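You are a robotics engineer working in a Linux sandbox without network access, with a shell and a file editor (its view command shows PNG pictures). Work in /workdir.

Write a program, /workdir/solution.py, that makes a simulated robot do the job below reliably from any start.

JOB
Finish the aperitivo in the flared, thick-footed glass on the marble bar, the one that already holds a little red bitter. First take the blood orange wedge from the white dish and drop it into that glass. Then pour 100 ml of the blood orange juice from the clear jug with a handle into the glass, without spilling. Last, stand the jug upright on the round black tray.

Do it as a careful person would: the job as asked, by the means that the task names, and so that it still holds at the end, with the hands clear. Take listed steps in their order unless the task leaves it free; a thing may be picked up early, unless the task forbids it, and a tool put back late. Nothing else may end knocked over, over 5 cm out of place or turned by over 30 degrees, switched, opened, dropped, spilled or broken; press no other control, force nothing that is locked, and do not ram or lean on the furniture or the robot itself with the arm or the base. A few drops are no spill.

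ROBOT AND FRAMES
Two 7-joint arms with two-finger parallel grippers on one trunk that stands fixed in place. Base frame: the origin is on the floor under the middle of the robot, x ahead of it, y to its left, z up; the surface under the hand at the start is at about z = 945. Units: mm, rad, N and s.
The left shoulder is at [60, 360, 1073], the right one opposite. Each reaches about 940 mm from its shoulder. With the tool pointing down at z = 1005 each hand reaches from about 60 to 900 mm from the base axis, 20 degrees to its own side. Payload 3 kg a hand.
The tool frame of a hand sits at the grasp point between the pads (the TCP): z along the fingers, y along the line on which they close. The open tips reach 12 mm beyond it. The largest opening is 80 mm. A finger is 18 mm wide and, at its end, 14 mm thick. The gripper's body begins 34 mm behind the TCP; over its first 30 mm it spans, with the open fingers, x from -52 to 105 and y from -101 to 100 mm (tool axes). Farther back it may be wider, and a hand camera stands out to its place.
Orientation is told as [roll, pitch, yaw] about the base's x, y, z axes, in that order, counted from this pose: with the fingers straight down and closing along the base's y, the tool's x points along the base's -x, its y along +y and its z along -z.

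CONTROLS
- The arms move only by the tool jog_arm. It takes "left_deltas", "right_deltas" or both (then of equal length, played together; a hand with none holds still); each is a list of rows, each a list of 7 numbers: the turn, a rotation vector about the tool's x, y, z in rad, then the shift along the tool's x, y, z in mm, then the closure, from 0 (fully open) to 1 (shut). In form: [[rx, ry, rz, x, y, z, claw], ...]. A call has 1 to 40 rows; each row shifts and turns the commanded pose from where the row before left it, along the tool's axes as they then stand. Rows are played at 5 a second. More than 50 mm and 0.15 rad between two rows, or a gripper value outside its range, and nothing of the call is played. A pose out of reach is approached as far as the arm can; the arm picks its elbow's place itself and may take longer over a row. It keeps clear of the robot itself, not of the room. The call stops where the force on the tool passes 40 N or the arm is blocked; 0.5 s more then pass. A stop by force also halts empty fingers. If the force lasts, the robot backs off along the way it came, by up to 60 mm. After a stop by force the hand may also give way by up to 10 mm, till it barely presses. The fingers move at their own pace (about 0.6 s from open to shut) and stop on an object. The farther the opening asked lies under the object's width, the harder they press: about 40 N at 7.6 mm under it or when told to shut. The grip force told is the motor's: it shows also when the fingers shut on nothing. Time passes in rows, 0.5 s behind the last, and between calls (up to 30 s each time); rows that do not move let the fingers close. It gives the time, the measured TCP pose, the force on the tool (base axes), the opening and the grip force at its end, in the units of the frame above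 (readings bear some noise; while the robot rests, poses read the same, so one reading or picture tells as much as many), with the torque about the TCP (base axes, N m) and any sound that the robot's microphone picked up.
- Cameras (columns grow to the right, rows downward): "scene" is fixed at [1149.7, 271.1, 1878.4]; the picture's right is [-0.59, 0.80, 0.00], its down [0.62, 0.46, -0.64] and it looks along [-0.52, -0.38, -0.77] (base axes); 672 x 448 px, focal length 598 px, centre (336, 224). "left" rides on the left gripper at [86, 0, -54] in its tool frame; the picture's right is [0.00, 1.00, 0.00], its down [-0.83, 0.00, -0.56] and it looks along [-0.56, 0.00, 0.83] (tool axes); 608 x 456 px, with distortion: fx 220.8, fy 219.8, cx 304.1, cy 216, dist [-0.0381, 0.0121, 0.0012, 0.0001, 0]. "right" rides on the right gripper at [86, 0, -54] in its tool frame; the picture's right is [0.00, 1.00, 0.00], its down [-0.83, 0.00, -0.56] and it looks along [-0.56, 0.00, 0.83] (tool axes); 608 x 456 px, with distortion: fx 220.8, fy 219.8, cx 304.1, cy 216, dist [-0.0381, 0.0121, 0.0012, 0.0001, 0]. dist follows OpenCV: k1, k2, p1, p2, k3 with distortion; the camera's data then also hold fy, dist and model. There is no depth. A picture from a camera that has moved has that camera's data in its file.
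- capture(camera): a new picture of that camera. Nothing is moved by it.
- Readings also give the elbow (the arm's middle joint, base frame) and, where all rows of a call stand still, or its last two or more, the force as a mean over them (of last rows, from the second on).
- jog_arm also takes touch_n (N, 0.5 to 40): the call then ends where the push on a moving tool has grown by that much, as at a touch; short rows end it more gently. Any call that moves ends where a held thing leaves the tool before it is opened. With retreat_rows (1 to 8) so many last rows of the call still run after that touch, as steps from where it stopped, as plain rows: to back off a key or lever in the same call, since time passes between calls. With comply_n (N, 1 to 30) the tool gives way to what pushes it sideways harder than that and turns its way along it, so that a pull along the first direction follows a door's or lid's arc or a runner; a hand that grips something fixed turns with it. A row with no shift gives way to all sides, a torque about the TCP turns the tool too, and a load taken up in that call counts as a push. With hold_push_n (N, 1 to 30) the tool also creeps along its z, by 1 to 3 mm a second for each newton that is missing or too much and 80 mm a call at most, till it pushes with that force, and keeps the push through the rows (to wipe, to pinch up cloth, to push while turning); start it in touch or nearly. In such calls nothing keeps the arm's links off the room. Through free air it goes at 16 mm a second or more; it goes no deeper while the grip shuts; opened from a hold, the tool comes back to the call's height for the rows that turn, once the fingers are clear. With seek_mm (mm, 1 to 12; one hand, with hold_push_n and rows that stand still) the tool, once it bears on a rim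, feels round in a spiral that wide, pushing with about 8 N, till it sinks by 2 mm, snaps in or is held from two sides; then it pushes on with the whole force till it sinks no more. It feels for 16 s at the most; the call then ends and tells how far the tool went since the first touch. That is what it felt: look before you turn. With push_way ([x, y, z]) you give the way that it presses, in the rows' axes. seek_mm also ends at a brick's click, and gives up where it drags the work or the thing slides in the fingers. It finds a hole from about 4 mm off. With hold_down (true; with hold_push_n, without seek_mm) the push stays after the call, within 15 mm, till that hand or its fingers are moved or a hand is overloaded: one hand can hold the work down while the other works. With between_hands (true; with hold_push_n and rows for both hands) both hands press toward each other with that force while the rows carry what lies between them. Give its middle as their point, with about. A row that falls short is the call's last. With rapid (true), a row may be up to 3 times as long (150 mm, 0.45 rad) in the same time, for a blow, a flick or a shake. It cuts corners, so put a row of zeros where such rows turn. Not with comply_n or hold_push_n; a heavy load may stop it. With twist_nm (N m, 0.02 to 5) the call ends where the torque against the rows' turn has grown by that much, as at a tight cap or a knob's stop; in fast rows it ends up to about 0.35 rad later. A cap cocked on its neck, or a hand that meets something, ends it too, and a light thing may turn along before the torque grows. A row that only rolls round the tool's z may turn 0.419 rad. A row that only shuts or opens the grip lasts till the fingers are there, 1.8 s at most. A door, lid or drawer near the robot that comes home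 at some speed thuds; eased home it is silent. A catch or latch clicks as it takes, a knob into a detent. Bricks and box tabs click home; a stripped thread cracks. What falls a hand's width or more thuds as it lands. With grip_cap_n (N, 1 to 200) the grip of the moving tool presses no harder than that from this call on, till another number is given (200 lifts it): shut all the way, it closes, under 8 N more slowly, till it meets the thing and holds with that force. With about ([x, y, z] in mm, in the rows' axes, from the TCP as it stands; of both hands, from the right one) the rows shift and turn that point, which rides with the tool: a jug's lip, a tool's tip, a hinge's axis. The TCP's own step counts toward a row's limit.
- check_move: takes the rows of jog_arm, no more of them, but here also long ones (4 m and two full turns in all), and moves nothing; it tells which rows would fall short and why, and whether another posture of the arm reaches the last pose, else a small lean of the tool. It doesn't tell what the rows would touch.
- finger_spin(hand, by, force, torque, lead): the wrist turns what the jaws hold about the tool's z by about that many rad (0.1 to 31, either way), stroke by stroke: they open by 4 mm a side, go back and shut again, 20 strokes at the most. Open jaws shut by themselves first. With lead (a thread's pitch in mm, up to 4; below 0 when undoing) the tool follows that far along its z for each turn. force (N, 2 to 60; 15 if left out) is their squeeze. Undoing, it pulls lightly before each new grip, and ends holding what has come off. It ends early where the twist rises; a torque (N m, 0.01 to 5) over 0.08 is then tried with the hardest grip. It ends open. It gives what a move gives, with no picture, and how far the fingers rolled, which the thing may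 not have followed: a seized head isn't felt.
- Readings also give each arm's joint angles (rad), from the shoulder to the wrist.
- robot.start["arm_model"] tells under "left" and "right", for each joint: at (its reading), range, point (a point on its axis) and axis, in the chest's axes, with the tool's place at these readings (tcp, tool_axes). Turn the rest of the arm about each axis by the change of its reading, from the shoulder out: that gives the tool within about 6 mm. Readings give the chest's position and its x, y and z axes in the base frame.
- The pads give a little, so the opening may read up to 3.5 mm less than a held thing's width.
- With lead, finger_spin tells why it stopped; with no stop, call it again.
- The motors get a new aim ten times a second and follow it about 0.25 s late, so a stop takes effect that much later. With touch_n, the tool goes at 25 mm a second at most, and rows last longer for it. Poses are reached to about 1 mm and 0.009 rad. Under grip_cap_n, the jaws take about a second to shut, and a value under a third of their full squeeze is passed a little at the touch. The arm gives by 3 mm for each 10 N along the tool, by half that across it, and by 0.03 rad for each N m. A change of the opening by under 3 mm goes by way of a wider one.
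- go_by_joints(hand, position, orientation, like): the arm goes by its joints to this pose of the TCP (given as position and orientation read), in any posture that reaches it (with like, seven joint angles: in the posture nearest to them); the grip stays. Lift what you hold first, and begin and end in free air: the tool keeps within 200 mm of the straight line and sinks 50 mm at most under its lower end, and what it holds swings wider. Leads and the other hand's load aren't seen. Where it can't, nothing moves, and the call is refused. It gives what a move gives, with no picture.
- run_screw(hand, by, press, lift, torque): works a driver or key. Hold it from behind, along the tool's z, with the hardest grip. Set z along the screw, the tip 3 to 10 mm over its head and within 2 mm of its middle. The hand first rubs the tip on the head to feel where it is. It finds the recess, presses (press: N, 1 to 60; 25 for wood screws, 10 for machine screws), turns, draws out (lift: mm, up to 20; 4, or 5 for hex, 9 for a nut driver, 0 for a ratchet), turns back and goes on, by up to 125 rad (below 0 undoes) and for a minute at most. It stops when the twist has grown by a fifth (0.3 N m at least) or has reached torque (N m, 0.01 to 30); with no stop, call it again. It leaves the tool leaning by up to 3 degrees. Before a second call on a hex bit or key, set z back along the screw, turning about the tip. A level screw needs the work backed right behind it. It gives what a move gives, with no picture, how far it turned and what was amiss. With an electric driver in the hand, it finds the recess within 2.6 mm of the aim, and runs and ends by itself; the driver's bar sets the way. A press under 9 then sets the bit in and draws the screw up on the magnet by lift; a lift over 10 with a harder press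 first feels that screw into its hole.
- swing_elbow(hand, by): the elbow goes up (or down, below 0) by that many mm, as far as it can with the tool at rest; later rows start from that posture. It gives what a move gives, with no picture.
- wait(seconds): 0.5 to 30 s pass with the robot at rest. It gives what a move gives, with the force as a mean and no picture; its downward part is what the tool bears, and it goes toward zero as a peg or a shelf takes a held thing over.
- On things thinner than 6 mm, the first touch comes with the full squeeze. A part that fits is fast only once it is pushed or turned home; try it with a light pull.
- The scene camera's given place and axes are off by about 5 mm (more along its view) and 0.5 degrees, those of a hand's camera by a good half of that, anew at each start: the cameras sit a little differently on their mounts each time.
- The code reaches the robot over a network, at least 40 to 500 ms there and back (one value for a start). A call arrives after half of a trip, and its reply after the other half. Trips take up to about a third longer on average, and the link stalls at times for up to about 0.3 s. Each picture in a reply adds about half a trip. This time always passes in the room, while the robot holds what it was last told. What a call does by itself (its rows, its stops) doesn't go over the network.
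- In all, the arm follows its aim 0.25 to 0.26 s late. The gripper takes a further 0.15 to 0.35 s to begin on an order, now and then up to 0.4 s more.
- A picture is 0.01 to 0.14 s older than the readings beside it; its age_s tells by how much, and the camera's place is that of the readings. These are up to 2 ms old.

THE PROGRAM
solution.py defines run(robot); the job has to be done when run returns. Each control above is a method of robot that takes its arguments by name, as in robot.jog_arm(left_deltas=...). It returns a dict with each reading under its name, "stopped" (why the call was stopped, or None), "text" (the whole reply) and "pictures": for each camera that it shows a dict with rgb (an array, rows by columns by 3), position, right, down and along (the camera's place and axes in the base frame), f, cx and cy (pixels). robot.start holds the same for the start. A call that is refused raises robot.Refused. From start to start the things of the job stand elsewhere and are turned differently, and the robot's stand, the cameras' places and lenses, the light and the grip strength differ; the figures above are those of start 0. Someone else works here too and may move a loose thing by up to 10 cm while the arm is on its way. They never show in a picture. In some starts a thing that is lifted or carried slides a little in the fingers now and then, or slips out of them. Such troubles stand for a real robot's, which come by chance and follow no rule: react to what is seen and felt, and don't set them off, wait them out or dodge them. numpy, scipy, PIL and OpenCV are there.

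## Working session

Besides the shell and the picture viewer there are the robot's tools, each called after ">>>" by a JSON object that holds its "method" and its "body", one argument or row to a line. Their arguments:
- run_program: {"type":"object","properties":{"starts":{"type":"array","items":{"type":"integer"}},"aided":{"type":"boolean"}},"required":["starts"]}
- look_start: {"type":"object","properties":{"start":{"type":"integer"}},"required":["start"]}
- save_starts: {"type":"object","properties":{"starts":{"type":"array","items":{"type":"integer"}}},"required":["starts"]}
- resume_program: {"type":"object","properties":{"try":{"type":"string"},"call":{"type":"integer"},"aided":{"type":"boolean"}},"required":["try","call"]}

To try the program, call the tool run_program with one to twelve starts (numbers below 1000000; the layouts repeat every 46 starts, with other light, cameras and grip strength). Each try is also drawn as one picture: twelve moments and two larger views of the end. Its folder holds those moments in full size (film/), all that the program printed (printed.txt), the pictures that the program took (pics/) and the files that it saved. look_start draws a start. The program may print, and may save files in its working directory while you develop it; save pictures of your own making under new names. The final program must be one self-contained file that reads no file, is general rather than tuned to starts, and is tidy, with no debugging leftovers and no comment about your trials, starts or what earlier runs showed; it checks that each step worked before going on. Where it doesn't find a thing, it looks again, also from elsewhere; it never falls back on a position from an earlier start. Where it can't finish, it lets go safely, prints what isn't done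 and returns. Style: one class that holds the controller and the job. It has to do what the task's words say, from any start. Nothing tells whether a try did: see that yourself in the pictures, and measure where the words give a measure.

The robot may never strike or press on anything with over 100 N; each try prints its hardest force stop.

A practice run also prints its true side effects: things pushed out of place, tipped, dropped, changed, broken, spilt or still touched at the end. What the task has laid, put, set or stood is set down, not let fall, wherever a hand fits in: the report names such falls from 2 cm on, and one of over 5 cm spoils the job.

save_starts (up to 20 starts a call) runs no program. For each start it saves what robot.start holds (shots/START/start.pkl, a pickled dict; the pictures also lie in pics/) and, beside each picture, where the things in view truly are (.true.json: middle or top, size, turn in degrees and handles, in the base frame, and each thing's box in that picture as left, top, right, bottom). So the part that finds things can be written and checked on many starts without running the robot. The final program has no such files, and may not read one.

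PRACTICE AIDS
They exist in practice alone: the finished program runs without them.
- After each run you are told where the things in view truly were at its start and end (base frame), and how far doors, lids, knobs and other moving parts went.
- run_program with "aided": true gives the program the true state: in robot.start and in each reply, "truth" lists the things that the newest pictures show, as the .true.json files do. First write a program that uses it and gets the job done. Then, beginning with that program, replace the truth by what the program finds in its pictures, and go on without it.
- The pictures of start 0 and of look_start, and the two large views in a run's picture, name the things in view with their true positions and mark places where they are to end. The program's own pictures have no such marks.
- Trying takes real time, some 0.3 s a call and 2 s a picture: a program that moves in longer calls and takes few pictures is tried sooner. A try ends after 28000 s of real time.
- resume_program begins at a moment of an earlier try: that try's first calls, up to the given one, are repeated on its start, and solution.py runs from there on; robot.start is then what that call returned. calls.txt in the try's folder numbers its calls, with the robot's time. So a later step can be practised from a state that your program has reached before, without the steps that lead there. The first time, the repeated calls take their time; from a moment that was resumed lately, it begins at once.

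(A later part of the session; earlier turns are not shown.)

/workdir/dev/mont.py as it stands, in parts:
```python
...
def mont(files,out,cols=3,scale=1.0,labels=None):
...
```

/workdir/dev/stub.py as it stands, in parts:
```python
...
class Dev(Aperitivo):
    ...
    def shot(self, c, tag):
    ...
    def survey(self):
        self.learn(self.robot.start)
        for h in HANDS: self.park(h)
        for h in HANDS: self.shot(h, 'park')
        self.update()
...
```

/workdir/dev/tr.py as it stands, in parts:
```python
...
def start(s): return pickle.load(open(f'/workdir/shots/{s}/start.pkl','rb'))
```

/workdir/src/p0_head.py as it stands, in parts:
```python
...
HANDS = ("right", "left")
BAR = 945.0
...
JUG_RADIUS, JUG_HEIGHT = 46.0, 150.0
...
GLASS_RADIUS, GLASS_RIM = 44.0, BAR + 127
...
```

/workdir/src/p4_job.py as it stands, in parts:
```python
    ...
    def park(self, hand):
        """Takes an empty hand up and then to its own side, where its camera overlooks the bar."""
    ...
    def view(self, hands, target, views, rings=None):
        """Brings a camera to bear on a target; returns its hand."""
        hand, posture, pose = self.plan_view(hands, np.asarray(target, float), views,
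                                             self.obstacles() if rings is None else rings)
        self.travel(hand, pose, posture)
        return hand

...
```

```bash
cd /workdir; cat src/p4_job.py; cat dev/stub.py; cat dev/b.sh dev/r.sh; cat dev/tr.py dev/lib.py dev/mq.py
```

```text
    # ------------------------------------------------------------------ the job

    def park(self, hand):
        """Takes an empty hand up and then to its own side, where its camera overlooks the bar."""
        pose = shift(350, np.sign(self.shoulder[hand][1]) * 450, 1400) @ turn(1, np.pi)
        if np.linalg.norm(gap(self.aim[hand], pose)[0]) < 10:
            return
        if self.aim[hand][2, 3] < BAR + 230:
            self.jog(hand, [shift(z=BAR + 240 - self.aim[hand][2, 3]) @ self.aim[hand]])
        self.travel(hand, pose, np.array([-0.3, -0.6, 0, 1.75, 0, 2.0, -0.3]))

    def view(self, hands, target, views, rings=None):
        """Brings a camera to bear on a target; returns its hand."""
        hand, posture, pose = self.plan_view(hands, np.asarray(target, float), views,
                                             self.obstacles() if rings is None else rings)
        self.travel(hand, pose, posture)
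        return hand

    def take_wedge(self):
        hand, posture, grip = self.plan_wedge()
        self.grip(hand, 58)
        self.travel(hand, self.aloft(hand, shift(z=100) @ self.wedge @ grip, 100), posture)
        for height in (100, 35):
            for _ in range(4):
                aimed = self.wedge
                self.move(hand, [shift(z=height) @ aimed @ grip])
                self.see_wedge(hand)
                if np.linalg.norm(gap(aimed, self.wedge)[0]) < 8:
                    break
                self.move(hand, [shift(z=100 - height) @ self.aim[hand]])
        self.move(hand, [shift(z=30) @ self.wedge @ grip])
        self.settle(hand)
        stop = self.jog(hand, [self.wedge @ grip], mm=8, touch_n=6)
        self.grip(hand, 0, 20)
        self.note("gripped", stop, self.opening(hand))
        self.move(hand, [shift(z=30) @ self.aim[hand]], mm=10)
        self.move(hand, [shift(z=70) @ self.aim[hand], self.aloft(hand, shift(z=70) @ self.aim[hand], 100)], mm=20)
        self.note("lifted", self.opening(hand))
        if not 15 < self.opening(hand) < 45:
            raise Trouble("the wedge is not in the fingers")
        return hand

    def garnish(self):
        hand = self.take_wedge()
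        way = self.plan_drop(hand, self.joints(hand)[None], self.aim[hand])[1]
        planned = self.glass
        for k, pose in enumerate(way):
            self.move(hand, [shift(*(self.glass - planned)[:2]) @ pose], mm=20, rad=0.08)
            self.note("carried", self.opening(hand))
            if k < 2:
                self.see_glass(hand)
        self.grip(hand, 50)
        self.move(hand, [shift(z=40) @ self.aim[hand]], mm=20)
        self.grip(hand, 80)
        self.shot(hand, "wd2")
        self.move(hand, [shift(*(self.glass - planned)[:2]) @ way[0]])
        self.park(hand)

    def shift_jug(self, plan):
        _, hand, posture, way = plan
        self.grip(hand, 40)
        self.travel(hand, way[0], posture)
        planned = self.jug
        self.see_jug(hand)
        self.move(hand, [self.jug @ np.linalg.inv(planned) @ way[1]])
        self.see_jug(hand)
        change = self.jug @ np.linalg.inv(planned)
        self.move(hand, [change @ way[1]])
        self.move(hand, [change @ way[2]], mm=10, touch_n=6)
        self.grip(hand, 0)
        self.note("pinched", self.opening(hand))
        self.move(hand, [change @ way[3]], mm=4)
        self.note("raised", self.weigh(hand, 1))
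        self.move(hand, way[4:-3], mm=12, rad=0.1)
        self.shot(hand, "sh")
        stop = self.jog(hand, [shift(z=-3) @ way[-3]], mm=3, touch_n=7)
        self.note("down", stop, self.weigh(hand, 1))
        self.grip(hand, 40)
        self.move(hand, [way[-2]], mm=15)
        self.move(hand, [way[-1]])
        self.see_jug(hand)
        self.park(hand)

    def take_jug(self, pour):
        hand = self.view(HANDS, self.jug[:3, 3] + (0, 0, JUG_HEIGHT), [(0, 90, 200), (0, 80, 200)])
        self.see_jug(hand)
        self.park(hand)
        for _ in range(3):
            hand, side, posture, shifting = self.plan_jug(pour)
            if not shifting:
                break
            self.shift_jug(shifting)
        grip = self.hook(side)
        self.grip(hand, 38)
        self.travel(hand, self.way_in(self.jug @ grip)[0], posture)
        self.see_jug(hand)
        self.move(hand, self.way_in(self.jug @ grip)[:2], mm=25)
        self.see_jug(hand)
        way = self.way_in(self.jug @ grip)
        self.move(hand, [way[1]])
        self.settle(hand)
        self.move(hand, way[2:3], mm=10, touch_n=4)
        self.shot(hand, "in")
        stop = self.jog(hand, way[3:], mm=2, touch_n=3)
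        self.grip(hand, 0)
        self.holder, self.hold = hand, grip
        self.note("hooked", stop, self.opening(hand))
        self.shot(hand, "hk")
        up = [pose @ grip for pose in self.way_up(self.jug)]
        self.move(hand, [shift(z=15) @ up[0]], mm=4)
        self.note("weight", self.weigh(hand, 2), self.state[hand + "_moment"], self.opening(hand))
        self.shot(hand, "up")
        self.move(hand, up[1:], mm=10, rad=0.05)

    @staticmethod
    def outflow(tilts, brim):
        """The weight of juice that runs over the lip during rows at these tilts, if it is level with it at brim."""
        run = 0.0
        for tilt in np.interp(np.arange(0, len(tilts), 0.1), np.arange(len(tilts)), tilts):
            run += 0.02 * 0.8 * max(0.165 * (tilt - brim) - run, 0) ** 2
        return run

    @staticmethod
    def dash(top, rows):
        """Tilts, in degrees, for one brisk and even run of juice, cut off sharply."""
        start = top - 0.32 * rows
        return np.r_[np.linspace(46, start, 7)[1:], np.linspace(start, top, rows + 1)[1:], np.linspace(top, 46, 6)[1:]]

    def pour(self):
        self.take_jug(True)
        hand, grip = self.holder, self.hold
        plans = self.plan_pour(hand, self.joints(hand)[None], self.aim[hand], grip)
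        heading, _, rating = max(plans, key=lambda plan: plan[2].max())
        self.note("pour", heading / DEG, rating)

        def tip(tilts, mm=40, rad=0.12):
            self.move(hand, [self.tipped(heading, tilt * DEG) @ grip for tilt in tilts], mm=mm, rad=rad)

        tip([25], 14, 0.06)
        joints = [self.joints(hand)[None]]
        for a, b in ((25, 45), (45, 70)):
            joints.append(self.rehearse(hand, joints[-1], [self.tipped(heading, t * DEG) @ grip for t in (a, b)], [])[0])
        centres, radii = self.bulk(hand, np.vstack(joints), self.jug_load(grip))
        rings = np.vstack([self.obstacles("jug")] + [np.c_[c[:, :2], 0 * radii, radii + 25, c[:, 2] + radii + 25] for c in centres])
        other = HANDS[hand == "right"]
        out = -np.sign(self.shoulder[other][1])
        views = [(out * swing, elevation, distance) for elevation, distance in ((55, 270), (60, 350), (50, 420))
                 for swing in (45, 30, 15, 0)]
        self.view([other], (*self.glass[:2], GLASS_RIM), views, rings)
        self.note("spectator", self.aim[other][:3, 3] - self.glass)
        self.see_glass(other)
        self.shot(hand, "carry")
        tip([35, 46], 12, 0.04)
        self.see_glass(other)
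        full = self.weigh(hand, 20)
        self.note("full", full)
        brim, poured = 56.0, 0.0
        for amount in (0.58, None):
            amount = amount or DOSE - poured
            if amount < 0.08:
                break
            rows = max(1, int(round((amount - 0.07) / 0.05)))
            top = brentq(lambda top: self.outflow(self.dash(top, rows), brim) - amount, brim, brim + 20)
            tilts = self.dash(top, rows)
            tip(tilts)
            self.weigh(hand, 0.5)
            run = full - self.weigh(hand, 20) - poured
            poured += run
            old = brim
            brim = brentq(lambda brim: self.outflow(tilts, brim) - max(run, 0.01), 40, top) + run / 0.165
            self.note("dash", amount, rows, "top", top, "run", run, "total", poured, "brim", old, brim - run / 0.165)
            self.shot(other, "poured")
        tip([25], 12, 0.05)
        self.park(other)

    def shelve(self):
        hand, grip = self.holder, self.hold
        self.see_tray(hand)
        (rating, jug), _ = self.plan_landing(hand, self.joints(hand)[None], self.aim[hand], grip, self.tray_places(hand))
        self.note("landing", rating)
        if jug is None:
            raise Trouble("the tray is out of reach")
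        down = [pose @ grip for pose in self.way_up(jug)[::-1]]
        self.move(hand, down[:2], mm=14, rad=0.06)
        self.see_tray(hand)
        self.move(hand, [shift(z=18) @ down[2]], mm=8)
        stop = self.jog(hand, [shift(z=-8) @ down[2]], mm=2, touch_n=7)
        self.note("landed", stop, self.aim[hand][2, 3] - down[2][2, 3], self.weigh(hand, 1))
        self.grip(hand, 38)
        self.holder = None
        way = self.way_in(self.aim[hand])[::-1]
        self.move(hand, way[1:3], mm=10)
        self.move(hand, way[3:])
        self.see_jug(hand)
        self.park(hand)

    def work(self):
        self.survey()
        self.garnish()
        self.pour()
        self.shelve()


def run(robot):
    Aperitivo(robot).work()


import pickle
class Dev(Aperitivo):
    count = 0
    known = {}
    def note(self, *x):
        print('%.0f' % self.state['time'], *[np.round(v, 2) if isinstance(v, (float, np.ndarray)) else v for v in x])
    def learn(self, o):
        t = o.get('truth')
        if t:
            if isinstance(t, dict): t = t.get('things', t)
            for k in t:
                old = self.known.get(k['name'])
                if old and np.linalg.norm(np.subtract(old['centre'], k['centre'])) > 4 and k['name'] in ('rocks glass', 'round tray', 'garnish dish'):
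                    self.note('MOVED', k['name'], old['centre'], k['centre'])
                self.known[k['name']] = k
    def shot(self, c, tag):
        o = self.robot.capture(camera=c); self.learn(o); self.count += 1
        pickle.dump(dict(pic=o['pictures'][c], truth=dict(self.known), state={k: v for k, v in self.state.items() if k not in ('pictures', 'text', 'truth')}, hold=self.hold if self.holder else None, holder=self.holder), open(f'c{self.count:02d}_{c}_{tag}.pkl', 'wb'))
        if self.holder and 'juice jug' in self.known:
            j = self.known['juice jug']; want = self.measured(self.holder) @ np.linalg.inv(self.hold)
            self.note(' ', tag, 'off', np.round(want[:3,:3].T @ (np.array(j['centre']) - carry(want, [[-24.5, 0, 68]])[0])).astype(int), 'tilt', round(j['tilt'] - np.degrees(np.arccos(min(1, want[2, 2]))),1), 'yaw', round(wrapped(j['yaw'] * DEG - bearing(want[:2, 0])) / DEG), self.opening(self.holder))
        elif tag == 'wd2':
            j = self.known['blood orange wedge']
            self.note(' ', tag, 'wedge', j['centre'], j['yaw'], j['tilt'], 'in tool', carry(np.linalg.inv(self.measured(c)), [j['centre']])[0])
    def update(self):
        t = self.known; j = t['juice jug']; w = t['blood orange wedge']
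        if not self.holder:
            new = shift(*j['centre'][:2], j['foot_top_z'][0]) @ turn(2, j['yaw'] * DEG) @ shift(24.5)
            if self.jug is not None and np.linalg.norm(gap(new, self.jug)[0]) > 4: self.note('JUG', self.jug[:3, 3], new[:3, 3], j['yaw'])
            self.jug = new
        self.glass = np.array(t['rocks glass']['centre']); self.tray = np.array(t['round tray']['centre'])
        if self.dish is None: self.dish = np.array(w['centre']) - [17, 0, 0]
        self.wedge = shift(*w['centre'][:2], w['foot_top_z'][0] + 13.5) @ turn(2, w['yaw'] * DEG)
    def survey(self):
        self.learn(self.robot.start)
        for h in HANDS: self.park(h)
        for h in HANDS: self.shot(h, 'park')
        self.update()
    def see_wedge(self, h): self.shot(h, 'wedge'); self.update()
    def see_jug(self, h): self.shot(h, 'jug'); self.update()
    def see_glass(self, h):
        self.shot(h, 'glass')
        self.update()
    def see_tray(self, h): self.shot(HANDS[h == 'right'], 'tray'); self.shot(h, 'tray'); self.update()


def run(robot):
    try: Dev(robot).work()
    except Trouble as e: print('TROUBLE', e)
cd /workdir; cat src/p0_head.py src/p1_arm.py src/p2_plan.py src/p4_job.py dev/stub.py > solution.py; python -m py_compile solution.py
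cd /workdir; cat src/p0_head.py src/p1_arm.py src/p2_plan.py src/p4_job.py dev/stub.py dev/res.py dev/$1.py > solution.py; python -m py_compile solution.py; date
import json,pickle,numpy as np
def truth(s):
    T={}
    for c in ['scene','left','right']:
        for t in json.load(open(f'/workdir/shots/{s}/pics/000_{c}.true.json'))['things']:
            T.setdefault(t['name'],t)
    return T
def start(s): return pickle.load(open(f'/workdir/shots/{s}/start.pkl','rb'))
import numpy as np, cv2, pickle, time
from scipy.spatial.transform import Rotation as Rot
R0=np.diag([-1.,1,-1])
UP=np.array([0,0,1.])
def rv(v): return Rot.from_rotvec(v).as_matrix()
def lg(R): return Rot.from_matrix(R).as_rotvec()
def rz(a): return rv([0,0,a])
def toolR(heading,pitch,camup=True):
    "tool z heading (rad) and pitch below the horizontal"
    h=np.array([np.cos(heading),np.sin(heading),0])
    z=h*np.cos(pitch)-UP*np.sin(pitch); x=h*np.sin(pitch)+UP*np.cos(pitch)
    if not camup: x=-x
    return np.c_[x,np.cross(z,x),z]
CAM=np.array([86,0,-54.])
def project(c,P):
    d=np.asarray(P,float)-c['position']
    z=d@c['along'];x=d@c['right']/z;y=d@c['down']/z
    if 'dist' in c:
        k1,k2,p1,p2,k3=c['dist'];r2=x*x+y*y;g=1+r2*(k1+r2*(k2+r2*k3))
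        x,y=x*g+2*p1*x*y+p2*(r2+2*x*x),y*g+p1*(r2+2*y*y)+2*p2*x*y
    return np.stack([c['f']*x+c['cx'],c.get('fy',c['f'])*y+c['cy']],-1)
class B:
    def __init__(s,robot):
        s.r=robot;s.last=robot.start;s.claw={'left':0,'right':0};s.truth={};s.note(robot.start);s.n=0
    def note(s,o):
        if 'left_position' in o: s.last=o
        t=o.get('truth')
        if t:
            if isinstance(t,dict): t=t.get('things',t)
            for k in t: s.truth[k['name']]=k
        return o
    def pose(s,h):
        return np.array(s.last[h+'_position'],float),Rot.from_euler('xyz',s.last[h+'_orientation']).as_matrix()@R0
    def rows(s,h,way,mm=40,rad=0.12,claw=None,start=None):
        p,R=start or s.pose(h);out=[]
        if claw is None: claw=s.claw[h]
        for q,Q in way:
            q=np.array(q,float);w=lg(R.T@Q);n=max(1,int(np.ceil(max(np.linalg.norm(q-p)/mm,np.linalg.norm(w)/rad))))
            d=(q-p)/n
            for i in range(n):
                out.append([*map(float,w/n),*map(float,R.T@d),claw]);R=R@rv(w/n)
            p=q
        return out
    def jog(s,h,rows,**k):
        for i in range(0,len(rows),40):
            o=s.note(s.r.jog_arm(**{h+'_deltas':rows[i:i+40]},**k))
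            if o['stopped']: print('STOPPED',o['stopped']);break
        return o
    def go(s,h,p,R,mm=40,rad=0.12,**k):
        o=s.jog(h,s.rows(h,[(p,R)],mm,rad),**k)
        q,Q=s.pose(h);print('t',o['time'],h,'go',np.round(p),'err',np.round(q-p,1),np.round(lg(Q@R.T),3),'q',o[h+'_joint angles'],'F',o[h+'_contact_force'],o[h+'_moment'],'open',o[h+'_opening'],o[h+'_finger_force'])
        return o
    def gj(s,h,p,R,like=None):
        k={} if like is None else {'like':list(map(float,like))}
        o=s.note(s.r.go_by_joints(hand=h,position=list(map(float,p)),orientation=list(map(float,Rot.from_matrix(R@R0).as_euler('xyz'))),**k))
        q,Q=s.pose(h);print('t',o['time'],h,'gj',np.round(p),'err',np.round(q-p,1),np.round(lg(Q@R.T),3),'q',o[h+'_joint angles'],o['stopped'])
        return o
    def grip(s,h,c,**k):
        s.claw[h]=c
        o=s.jog(h,[[0,0,0,0,0,0,c]]*3,**k);print('grip',o[h+'_opening'],o[h+'_finger_force'],o[h+'_contact_force'],o[h+'_moment']);return o
    def cap(s,c,tag=''):
        o=s.note(s.r.capture(camera=c));s.n+=1
        pickle.dump(dict(pic=o['pictures'][c],truth=dict(s.truth),state={k:v for k,v in s.last.items() if k not in('pictures','text')}),open(f'c{s.n:02d}_{c}{tag}.pkl','wb'))
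        return o
def jugframe(t):
    R=rz(np.radians(t['yaw']));return np.array([*t['centre'][:2],t['foot_top_z'][0]])+R@[24.5,0,0],R
def rollto(b,h,p,R,sign):
    "go with the roll the stated way round"
    q,Q=b.pose(h);M=Q@rz(sign*1.5)
    return b.jog(h,b.rows(h,[(q,M),(p,R)]))
"python mq.py glob cols scale [nth] [crop]"
import pickle,glob,sys,re,numpy as np
from mont import mont
ims=[];labs=[]
nth=int(sys.argv[5]) if len(sys.argv)>5 else 0
for d in sorted(glob.glob('/workdir/runs/'+sys.argv[1]),key=lambda d:(d[:17],int(re.findall(r'start(\d+)',d)[0]))):
    fs=sorted(glob.glob(d+'/c'+sys.argv[2]+'.pkl'))
    if len(fs)>nth and len(fs)>=-nth:
        f=fs[nth];im=pickle.load(open(f,'rb'))['pic']['rgb']
        if len(sys.argv)>6: x0,y0,x1,y1=map(int,sys.argv[6].split(','));im=im[y0:y1,x0:x1]
        ims.append(im);labs.append(f[14:-4])
mont(ims,'a.png',int(sys.argv[3]),float(sys.argv[4]),labs)
```

View /workdir/start0/pics/000_scene.png

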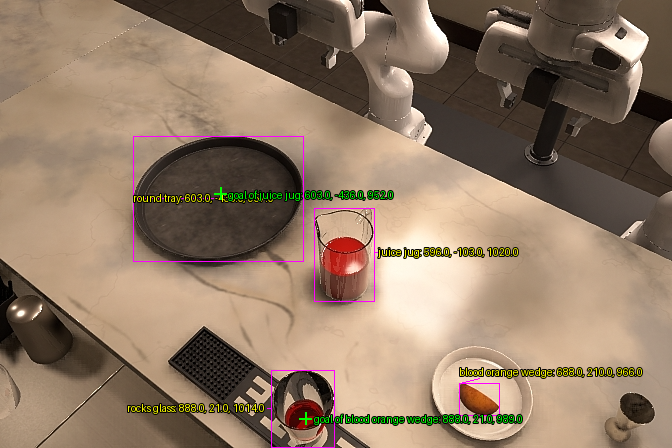

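```bash
cd /workdir; ls runs | tail -30; ls runs/019_start0; cat runs/019_start0/printed.txt | head -60; cat dev/mont.py; python - <<'E'
import json
d=json.load(open('/workdir/shots/0/pics/000_scene.true.json'))
for t in d['things']: print(t)
E
```

```text
008_start9
009_start1
009_start12
009_start2
010_start2
011_start12
012_start12
013_start12
014_start12
015_start12
016_start0
017_start0
018_start0
018_start1
018_start2
018_start3
018_start4
018_start5
019_start0
019_start1
019_start10
019_start11
019_start2
019_start3
019_start4
019_start5
019_start6
019_start7
019_start8
019_start9
c01_right_park.pkl
c02_left_park.pkl
c03_left_wedge.pkl
c04_left_wedge.pkl
c05_left_glass.pkl
c06_left_glass.pkl
c07_left_wd2.pkl
c08_right_jug.pkl
c09_right_jug.pkl
c10_right_jug.pkl
c11_right_in.pkl
c12_right_hk.pkl
c13_right_up.pkl
c14_left_glass.pkl
c15_right_carry.pkl
c16_left_glass.pkl
c17_left_poured.pkl
c18_left_poured.pkl
c19_left_tray.pkl
c20_right_tray.pkl
c21_left_tray.pkl
c22_right_tray.pkl
c23_right_jug.pkl
calls.txt
film
film.png
pics
printed.txt
solution.py
5 wedge plan 0.45 left
18 gripped None 28.8
23 lifted 28.8
29 carried 28.8
31 carried 28.8
33 carried 28.8
37   wd2 wedge [882.0, 7.0, 1008.0] 96.0 103 in tool [-102.34   15.85   74.  ]
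53 plan 0.52 ('right', 1) None
72 hooked None 12.3
72   hk off [ 0 -1  0] tilt -0.9 yaw 0 12.3
76 weight 8.48 [-0.06, 0.42, -0.01] 12.3
76   up off [-1 -1 -1] tilt 1.5 yaw 0 12.3
80 pour 69.7 [0.52]
89 spectator [-52.2 124.7 179.5]
89   glass off [-1  0 -1] tilt 2.1 yaw -1 12.3
89   carry off [-1  0 -1] tilt 2.1 yaw -1 12.3
92   glass off [-1  0  0] tilt 1.3 yaw -1 12.3
113 full 8.42
140 dash 0.58 10 top 62.88 run 0.51 total 0.51 brim 56.0 56.49
140   poured off [ 0 -1  0] tilt 0.9 yaw -1 12.3
166 dash 0.49 8 top 65.97 run 0.54 total 1.05 brim 59.58 59.22
166   poured off [ 0 -1 -1] tilt 1.0 yaw -1 12.2
172   tray off [-1 -1 -1] tilt 1.1 yaw 0 12.2
172   tray off [-1 -1 -1] tilt 1.1 yaw 0 12.2
172 landing 0.56
181   tray off [-1 -1  0] tilt 1.7 yaw 0 12.3
181   tray off [ 0 -1 -1] tilt 1.7 yaw 0 12.3
187 landed stopped in row 9 (right hand): the force on the tool changed by as much as was asked; the commanded pose now lies on the row's line, as far along as the tool got 5.4 5.35
193 JUG [ 620.37 -100.44  945.  ] [ 637.26 -441.41  949.  ] -8.0
from PIL import Image, ImageDraw
import sys
def mont(files,out,cols=3,scale=1.0,labels=None):
    ims=[Image.open(f).convert('RGB') if isinstance(f,str) else Image.fromarray(f) for f in files]
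    ims=[i.resize((int(i.width*scale),int(i.height*scale)),Image.LANCZOS) for i in ims]
    w=max(i.width for i in ims);h=max(i.height for i in ims)
    rows=(len(ims)+cols-1)//cols
    M=Image.new('RGB',(w*cols,h*rows))
    for k,i in enumerate(ims):
        if labels: ImageDraw.Draw(i).text((3,3),str(labels[k]),fill=(0,255,0))
        M.paste(i,((k%cols)*w,(k//cols)*h))
    M.save(out)
{'name': 'blood orange wedge', 'centre': [688.0, 210.0, 966.0], 'size': [70.0, 33.0, 31.0], 'yaw': -90.0, 'tilt': 0, 'foot_top_z': [950.0, 981.0], 'box': [459, 383, 499, 415]}
{'name': 'rocks glass', 'centre': [888.0, 21.0, 1014.0], 'size': [89.0, 89.0, 115.0], 'yaw': -118.0, 'tilt': 0, 'foot_top_z': [957.0, 1072.0], 'box': [271, 370, 334, 447]}
{'name': 'juice jug', 'centre': [596.0, -103.0, 1020.0], 'size': [142.0, 94.0, 150.0], 'yaw': 6.0, 'tilt': 0, 'foot_top_z': [945.0, 1095.0], 'handles': [[534.0, -110.0, 1027.0]], 'box': [314, 208, 374, 301]}
{'name': 'round tray', 'centre': [603.0, -436.0, 957.0], 'size': [350.0, 350.0, 24.0], 'yaw': 163.0, 'tilt': 0, 'foot_top_z': [945.0, 969.0], 'box': [133, 136, 303, 261]}
```

```bash
cd /workdir/dev; python - <<'E'
from tr import *
from mont import mont
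mont([start(s)['pictures']['scene']['rgb'] for s in range(12,24)],'b.png',3,0.75,list(range(12,24)))
E
python mq.py '019*' '*right_park' 3 0.8
```

```text
(no output)
```

View /workdir/dev/b.png

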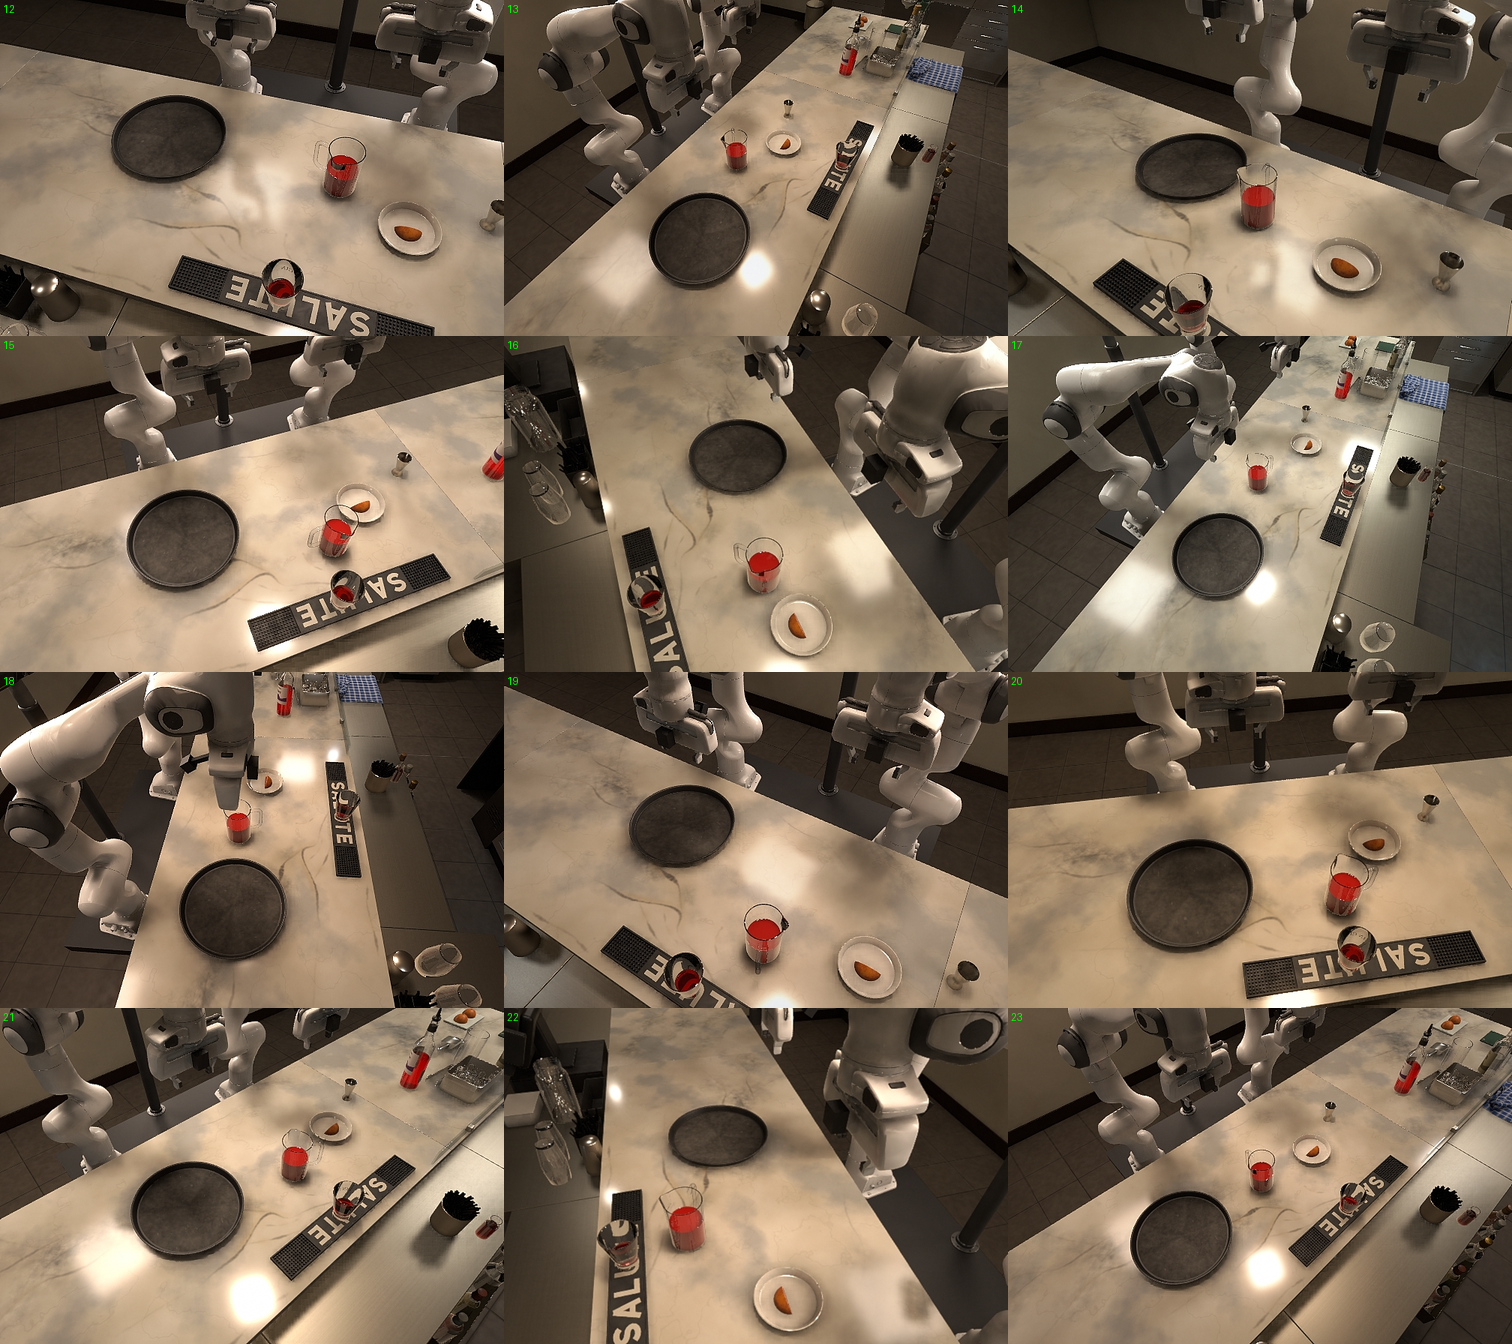

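View /workdir/dev/a.png

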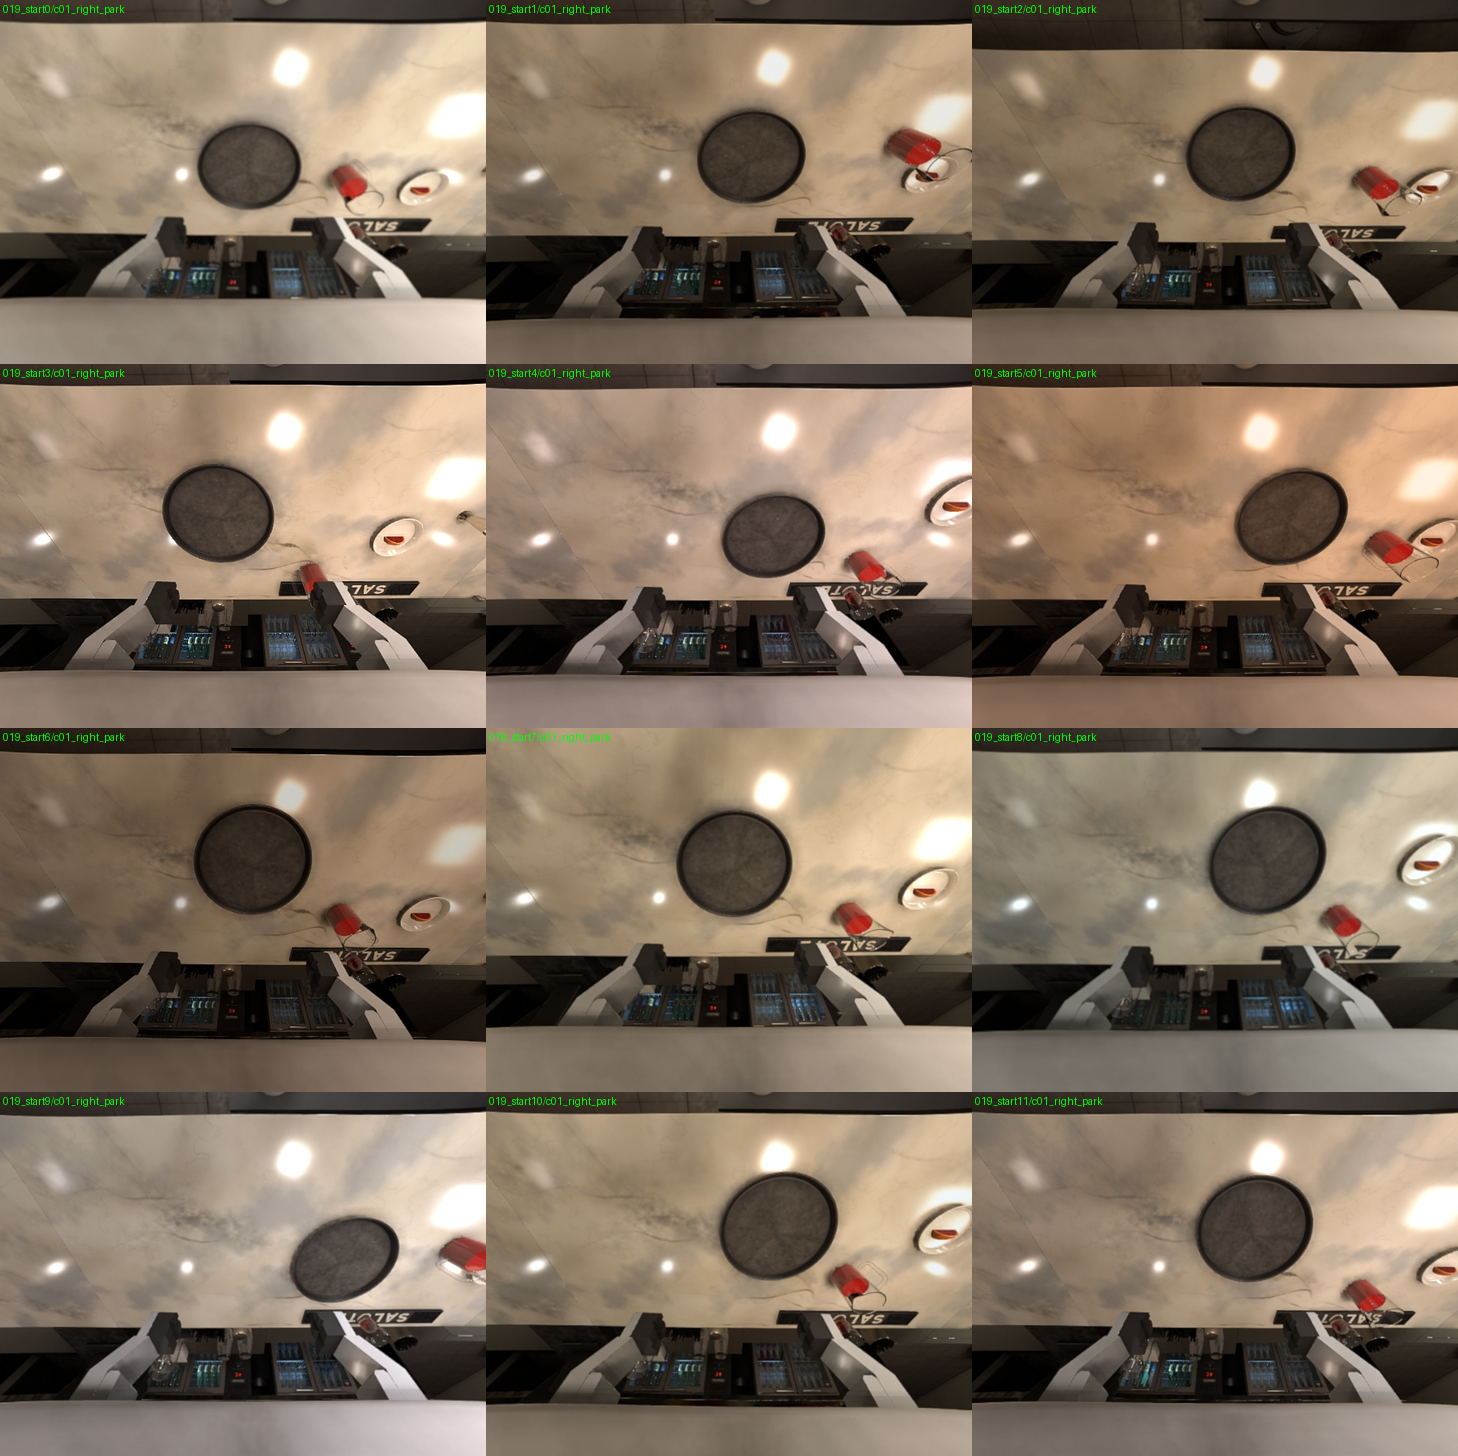

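```bash
cd /workdir/dev; python mq.py '019*' '*_jug' 4 1.75 0 194,106,414,326
```

```text
(no output)
```

View /workdir/dev/a.png

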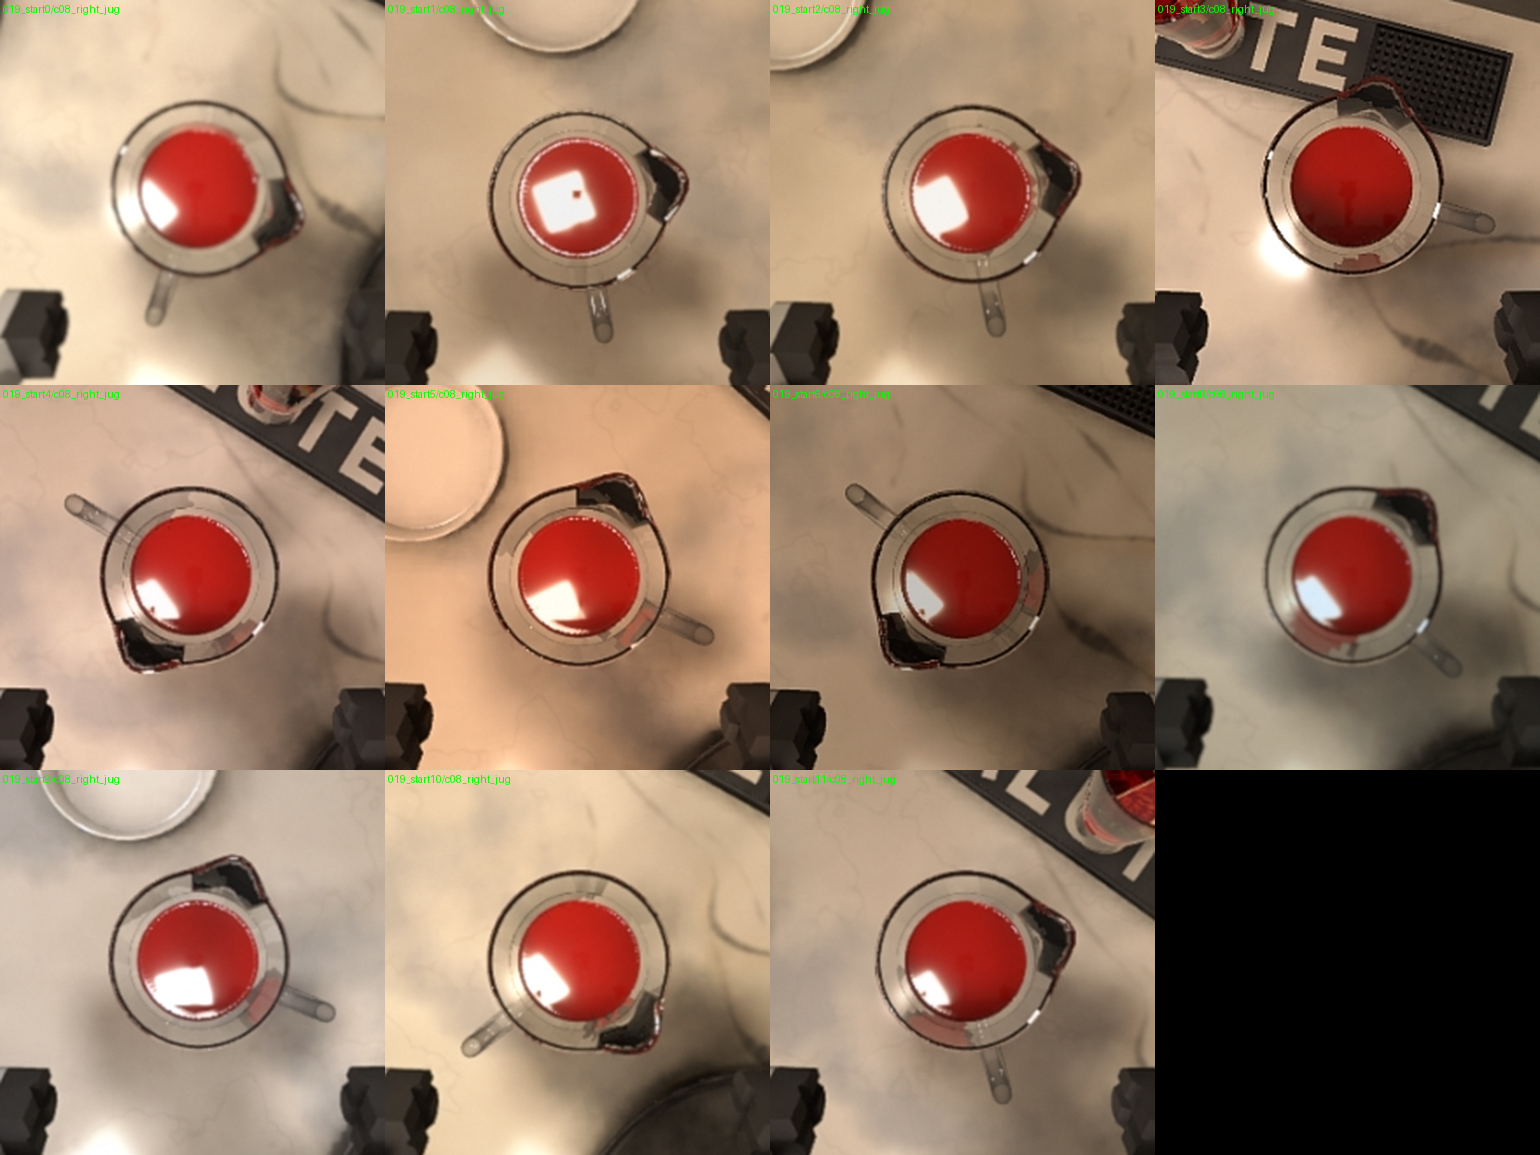

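```bash
cd /workdir; cat dev/res.py; cat > dev/e20.py <<'E'

def run(robot):
    d = Dev(robot)
    try:
        d.survey(); d.shot('scene', 'park')
        for hand in HANDS:
            s = np.sign(d.shoulder[hand][1])
            d.view([hand], (660, s * 120, BAR), [(0, 85, 470), (0, 75, 470)]); d.shot(hand, 'over'); d.park(hand)
        hand = d.view(HANDS[::-1], (*d.glass[:2], GLASS_RIM), [(0, 75, 200), (0, 65, 200)]); d.shot(hand, 'gtop'); d.park(hand)
        hand = d.view(HANDS, d.jug[:3, 3] + (0, 0, JUG_HEIGHT), [(60, 90, 180), (45, 85, 180)]); d.shot(hand, 'jtop')
        d.view([hand], d.jug[:3, 3] + (0, 0, JUG_HEIGHT), [(-120, 90, 180), (-90, 90, 180), (-60, 85, 180), (-30, 85, 180)]); d.shot(hand, 'jtop')
        print(d.aim[hand][:3, 2].round(2), d.state['time'])
    except Trouble as e: print('TROUBLE', e)
E
cat src/p0_head.py src/p1_arm.py src/p2_plan.py src/p4_job.py dev/stub.py dev/e20.py > solution.py; python -m py_compile solution.py
```

```text
class Res(Dev):
    def __init__(self, robot):
        st=dict(robot.start)
        if 'right_position' not in st: st=dict(robot.wait(seconds=0.5))
        self.robot=robot;self.state=st
        self.aim = {hand: self.measured(hand) for hand in HANDS}
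        self.claw = {hand: 0.0 if self.opening(hand)>70 else 1.0 for hand in HANDS}
        self.limits=np.array(LIM,float).T
        self.shoulder={'right':np.array([60,-360,1073.]),'left':np.array([60,360,1073.])}
        self.jug = self.glass = self.tray = self.dish = self.wedge = None
        self.holder = self.hold = None
        self.poured = 0.0
    def spect(self,hand,target,az,dist,el):
        "camera at azimuth az from the target, looking at it"
        d=np.array([np.cos(az)*np.cos(el),np.sin(az)*np.cos(el),np.sin(el)])
        pose=pointing((0,0,0),az+np.pi,el-10*DEG)
        pose[:3,3]=target+d*dist-pose[:3,:3]@[86,0,-54]
        e,r=self.entries(hand,pose,self.obstacles());print('spect',r.max(),pose[:3,3])
        self.travel(hand,shift(z=100)@pose,e[r.argmax()]);self.move(hand,[pose])
LIM=[[-2.86234, 2.86234], [-1.72788, 1.72788], [-2.86234, 2.86234], [0.10472, 3.03687], [-2.86234, 2.86234], [-0.57596, 3.12414], [-3.64774, 2.07694]]
```

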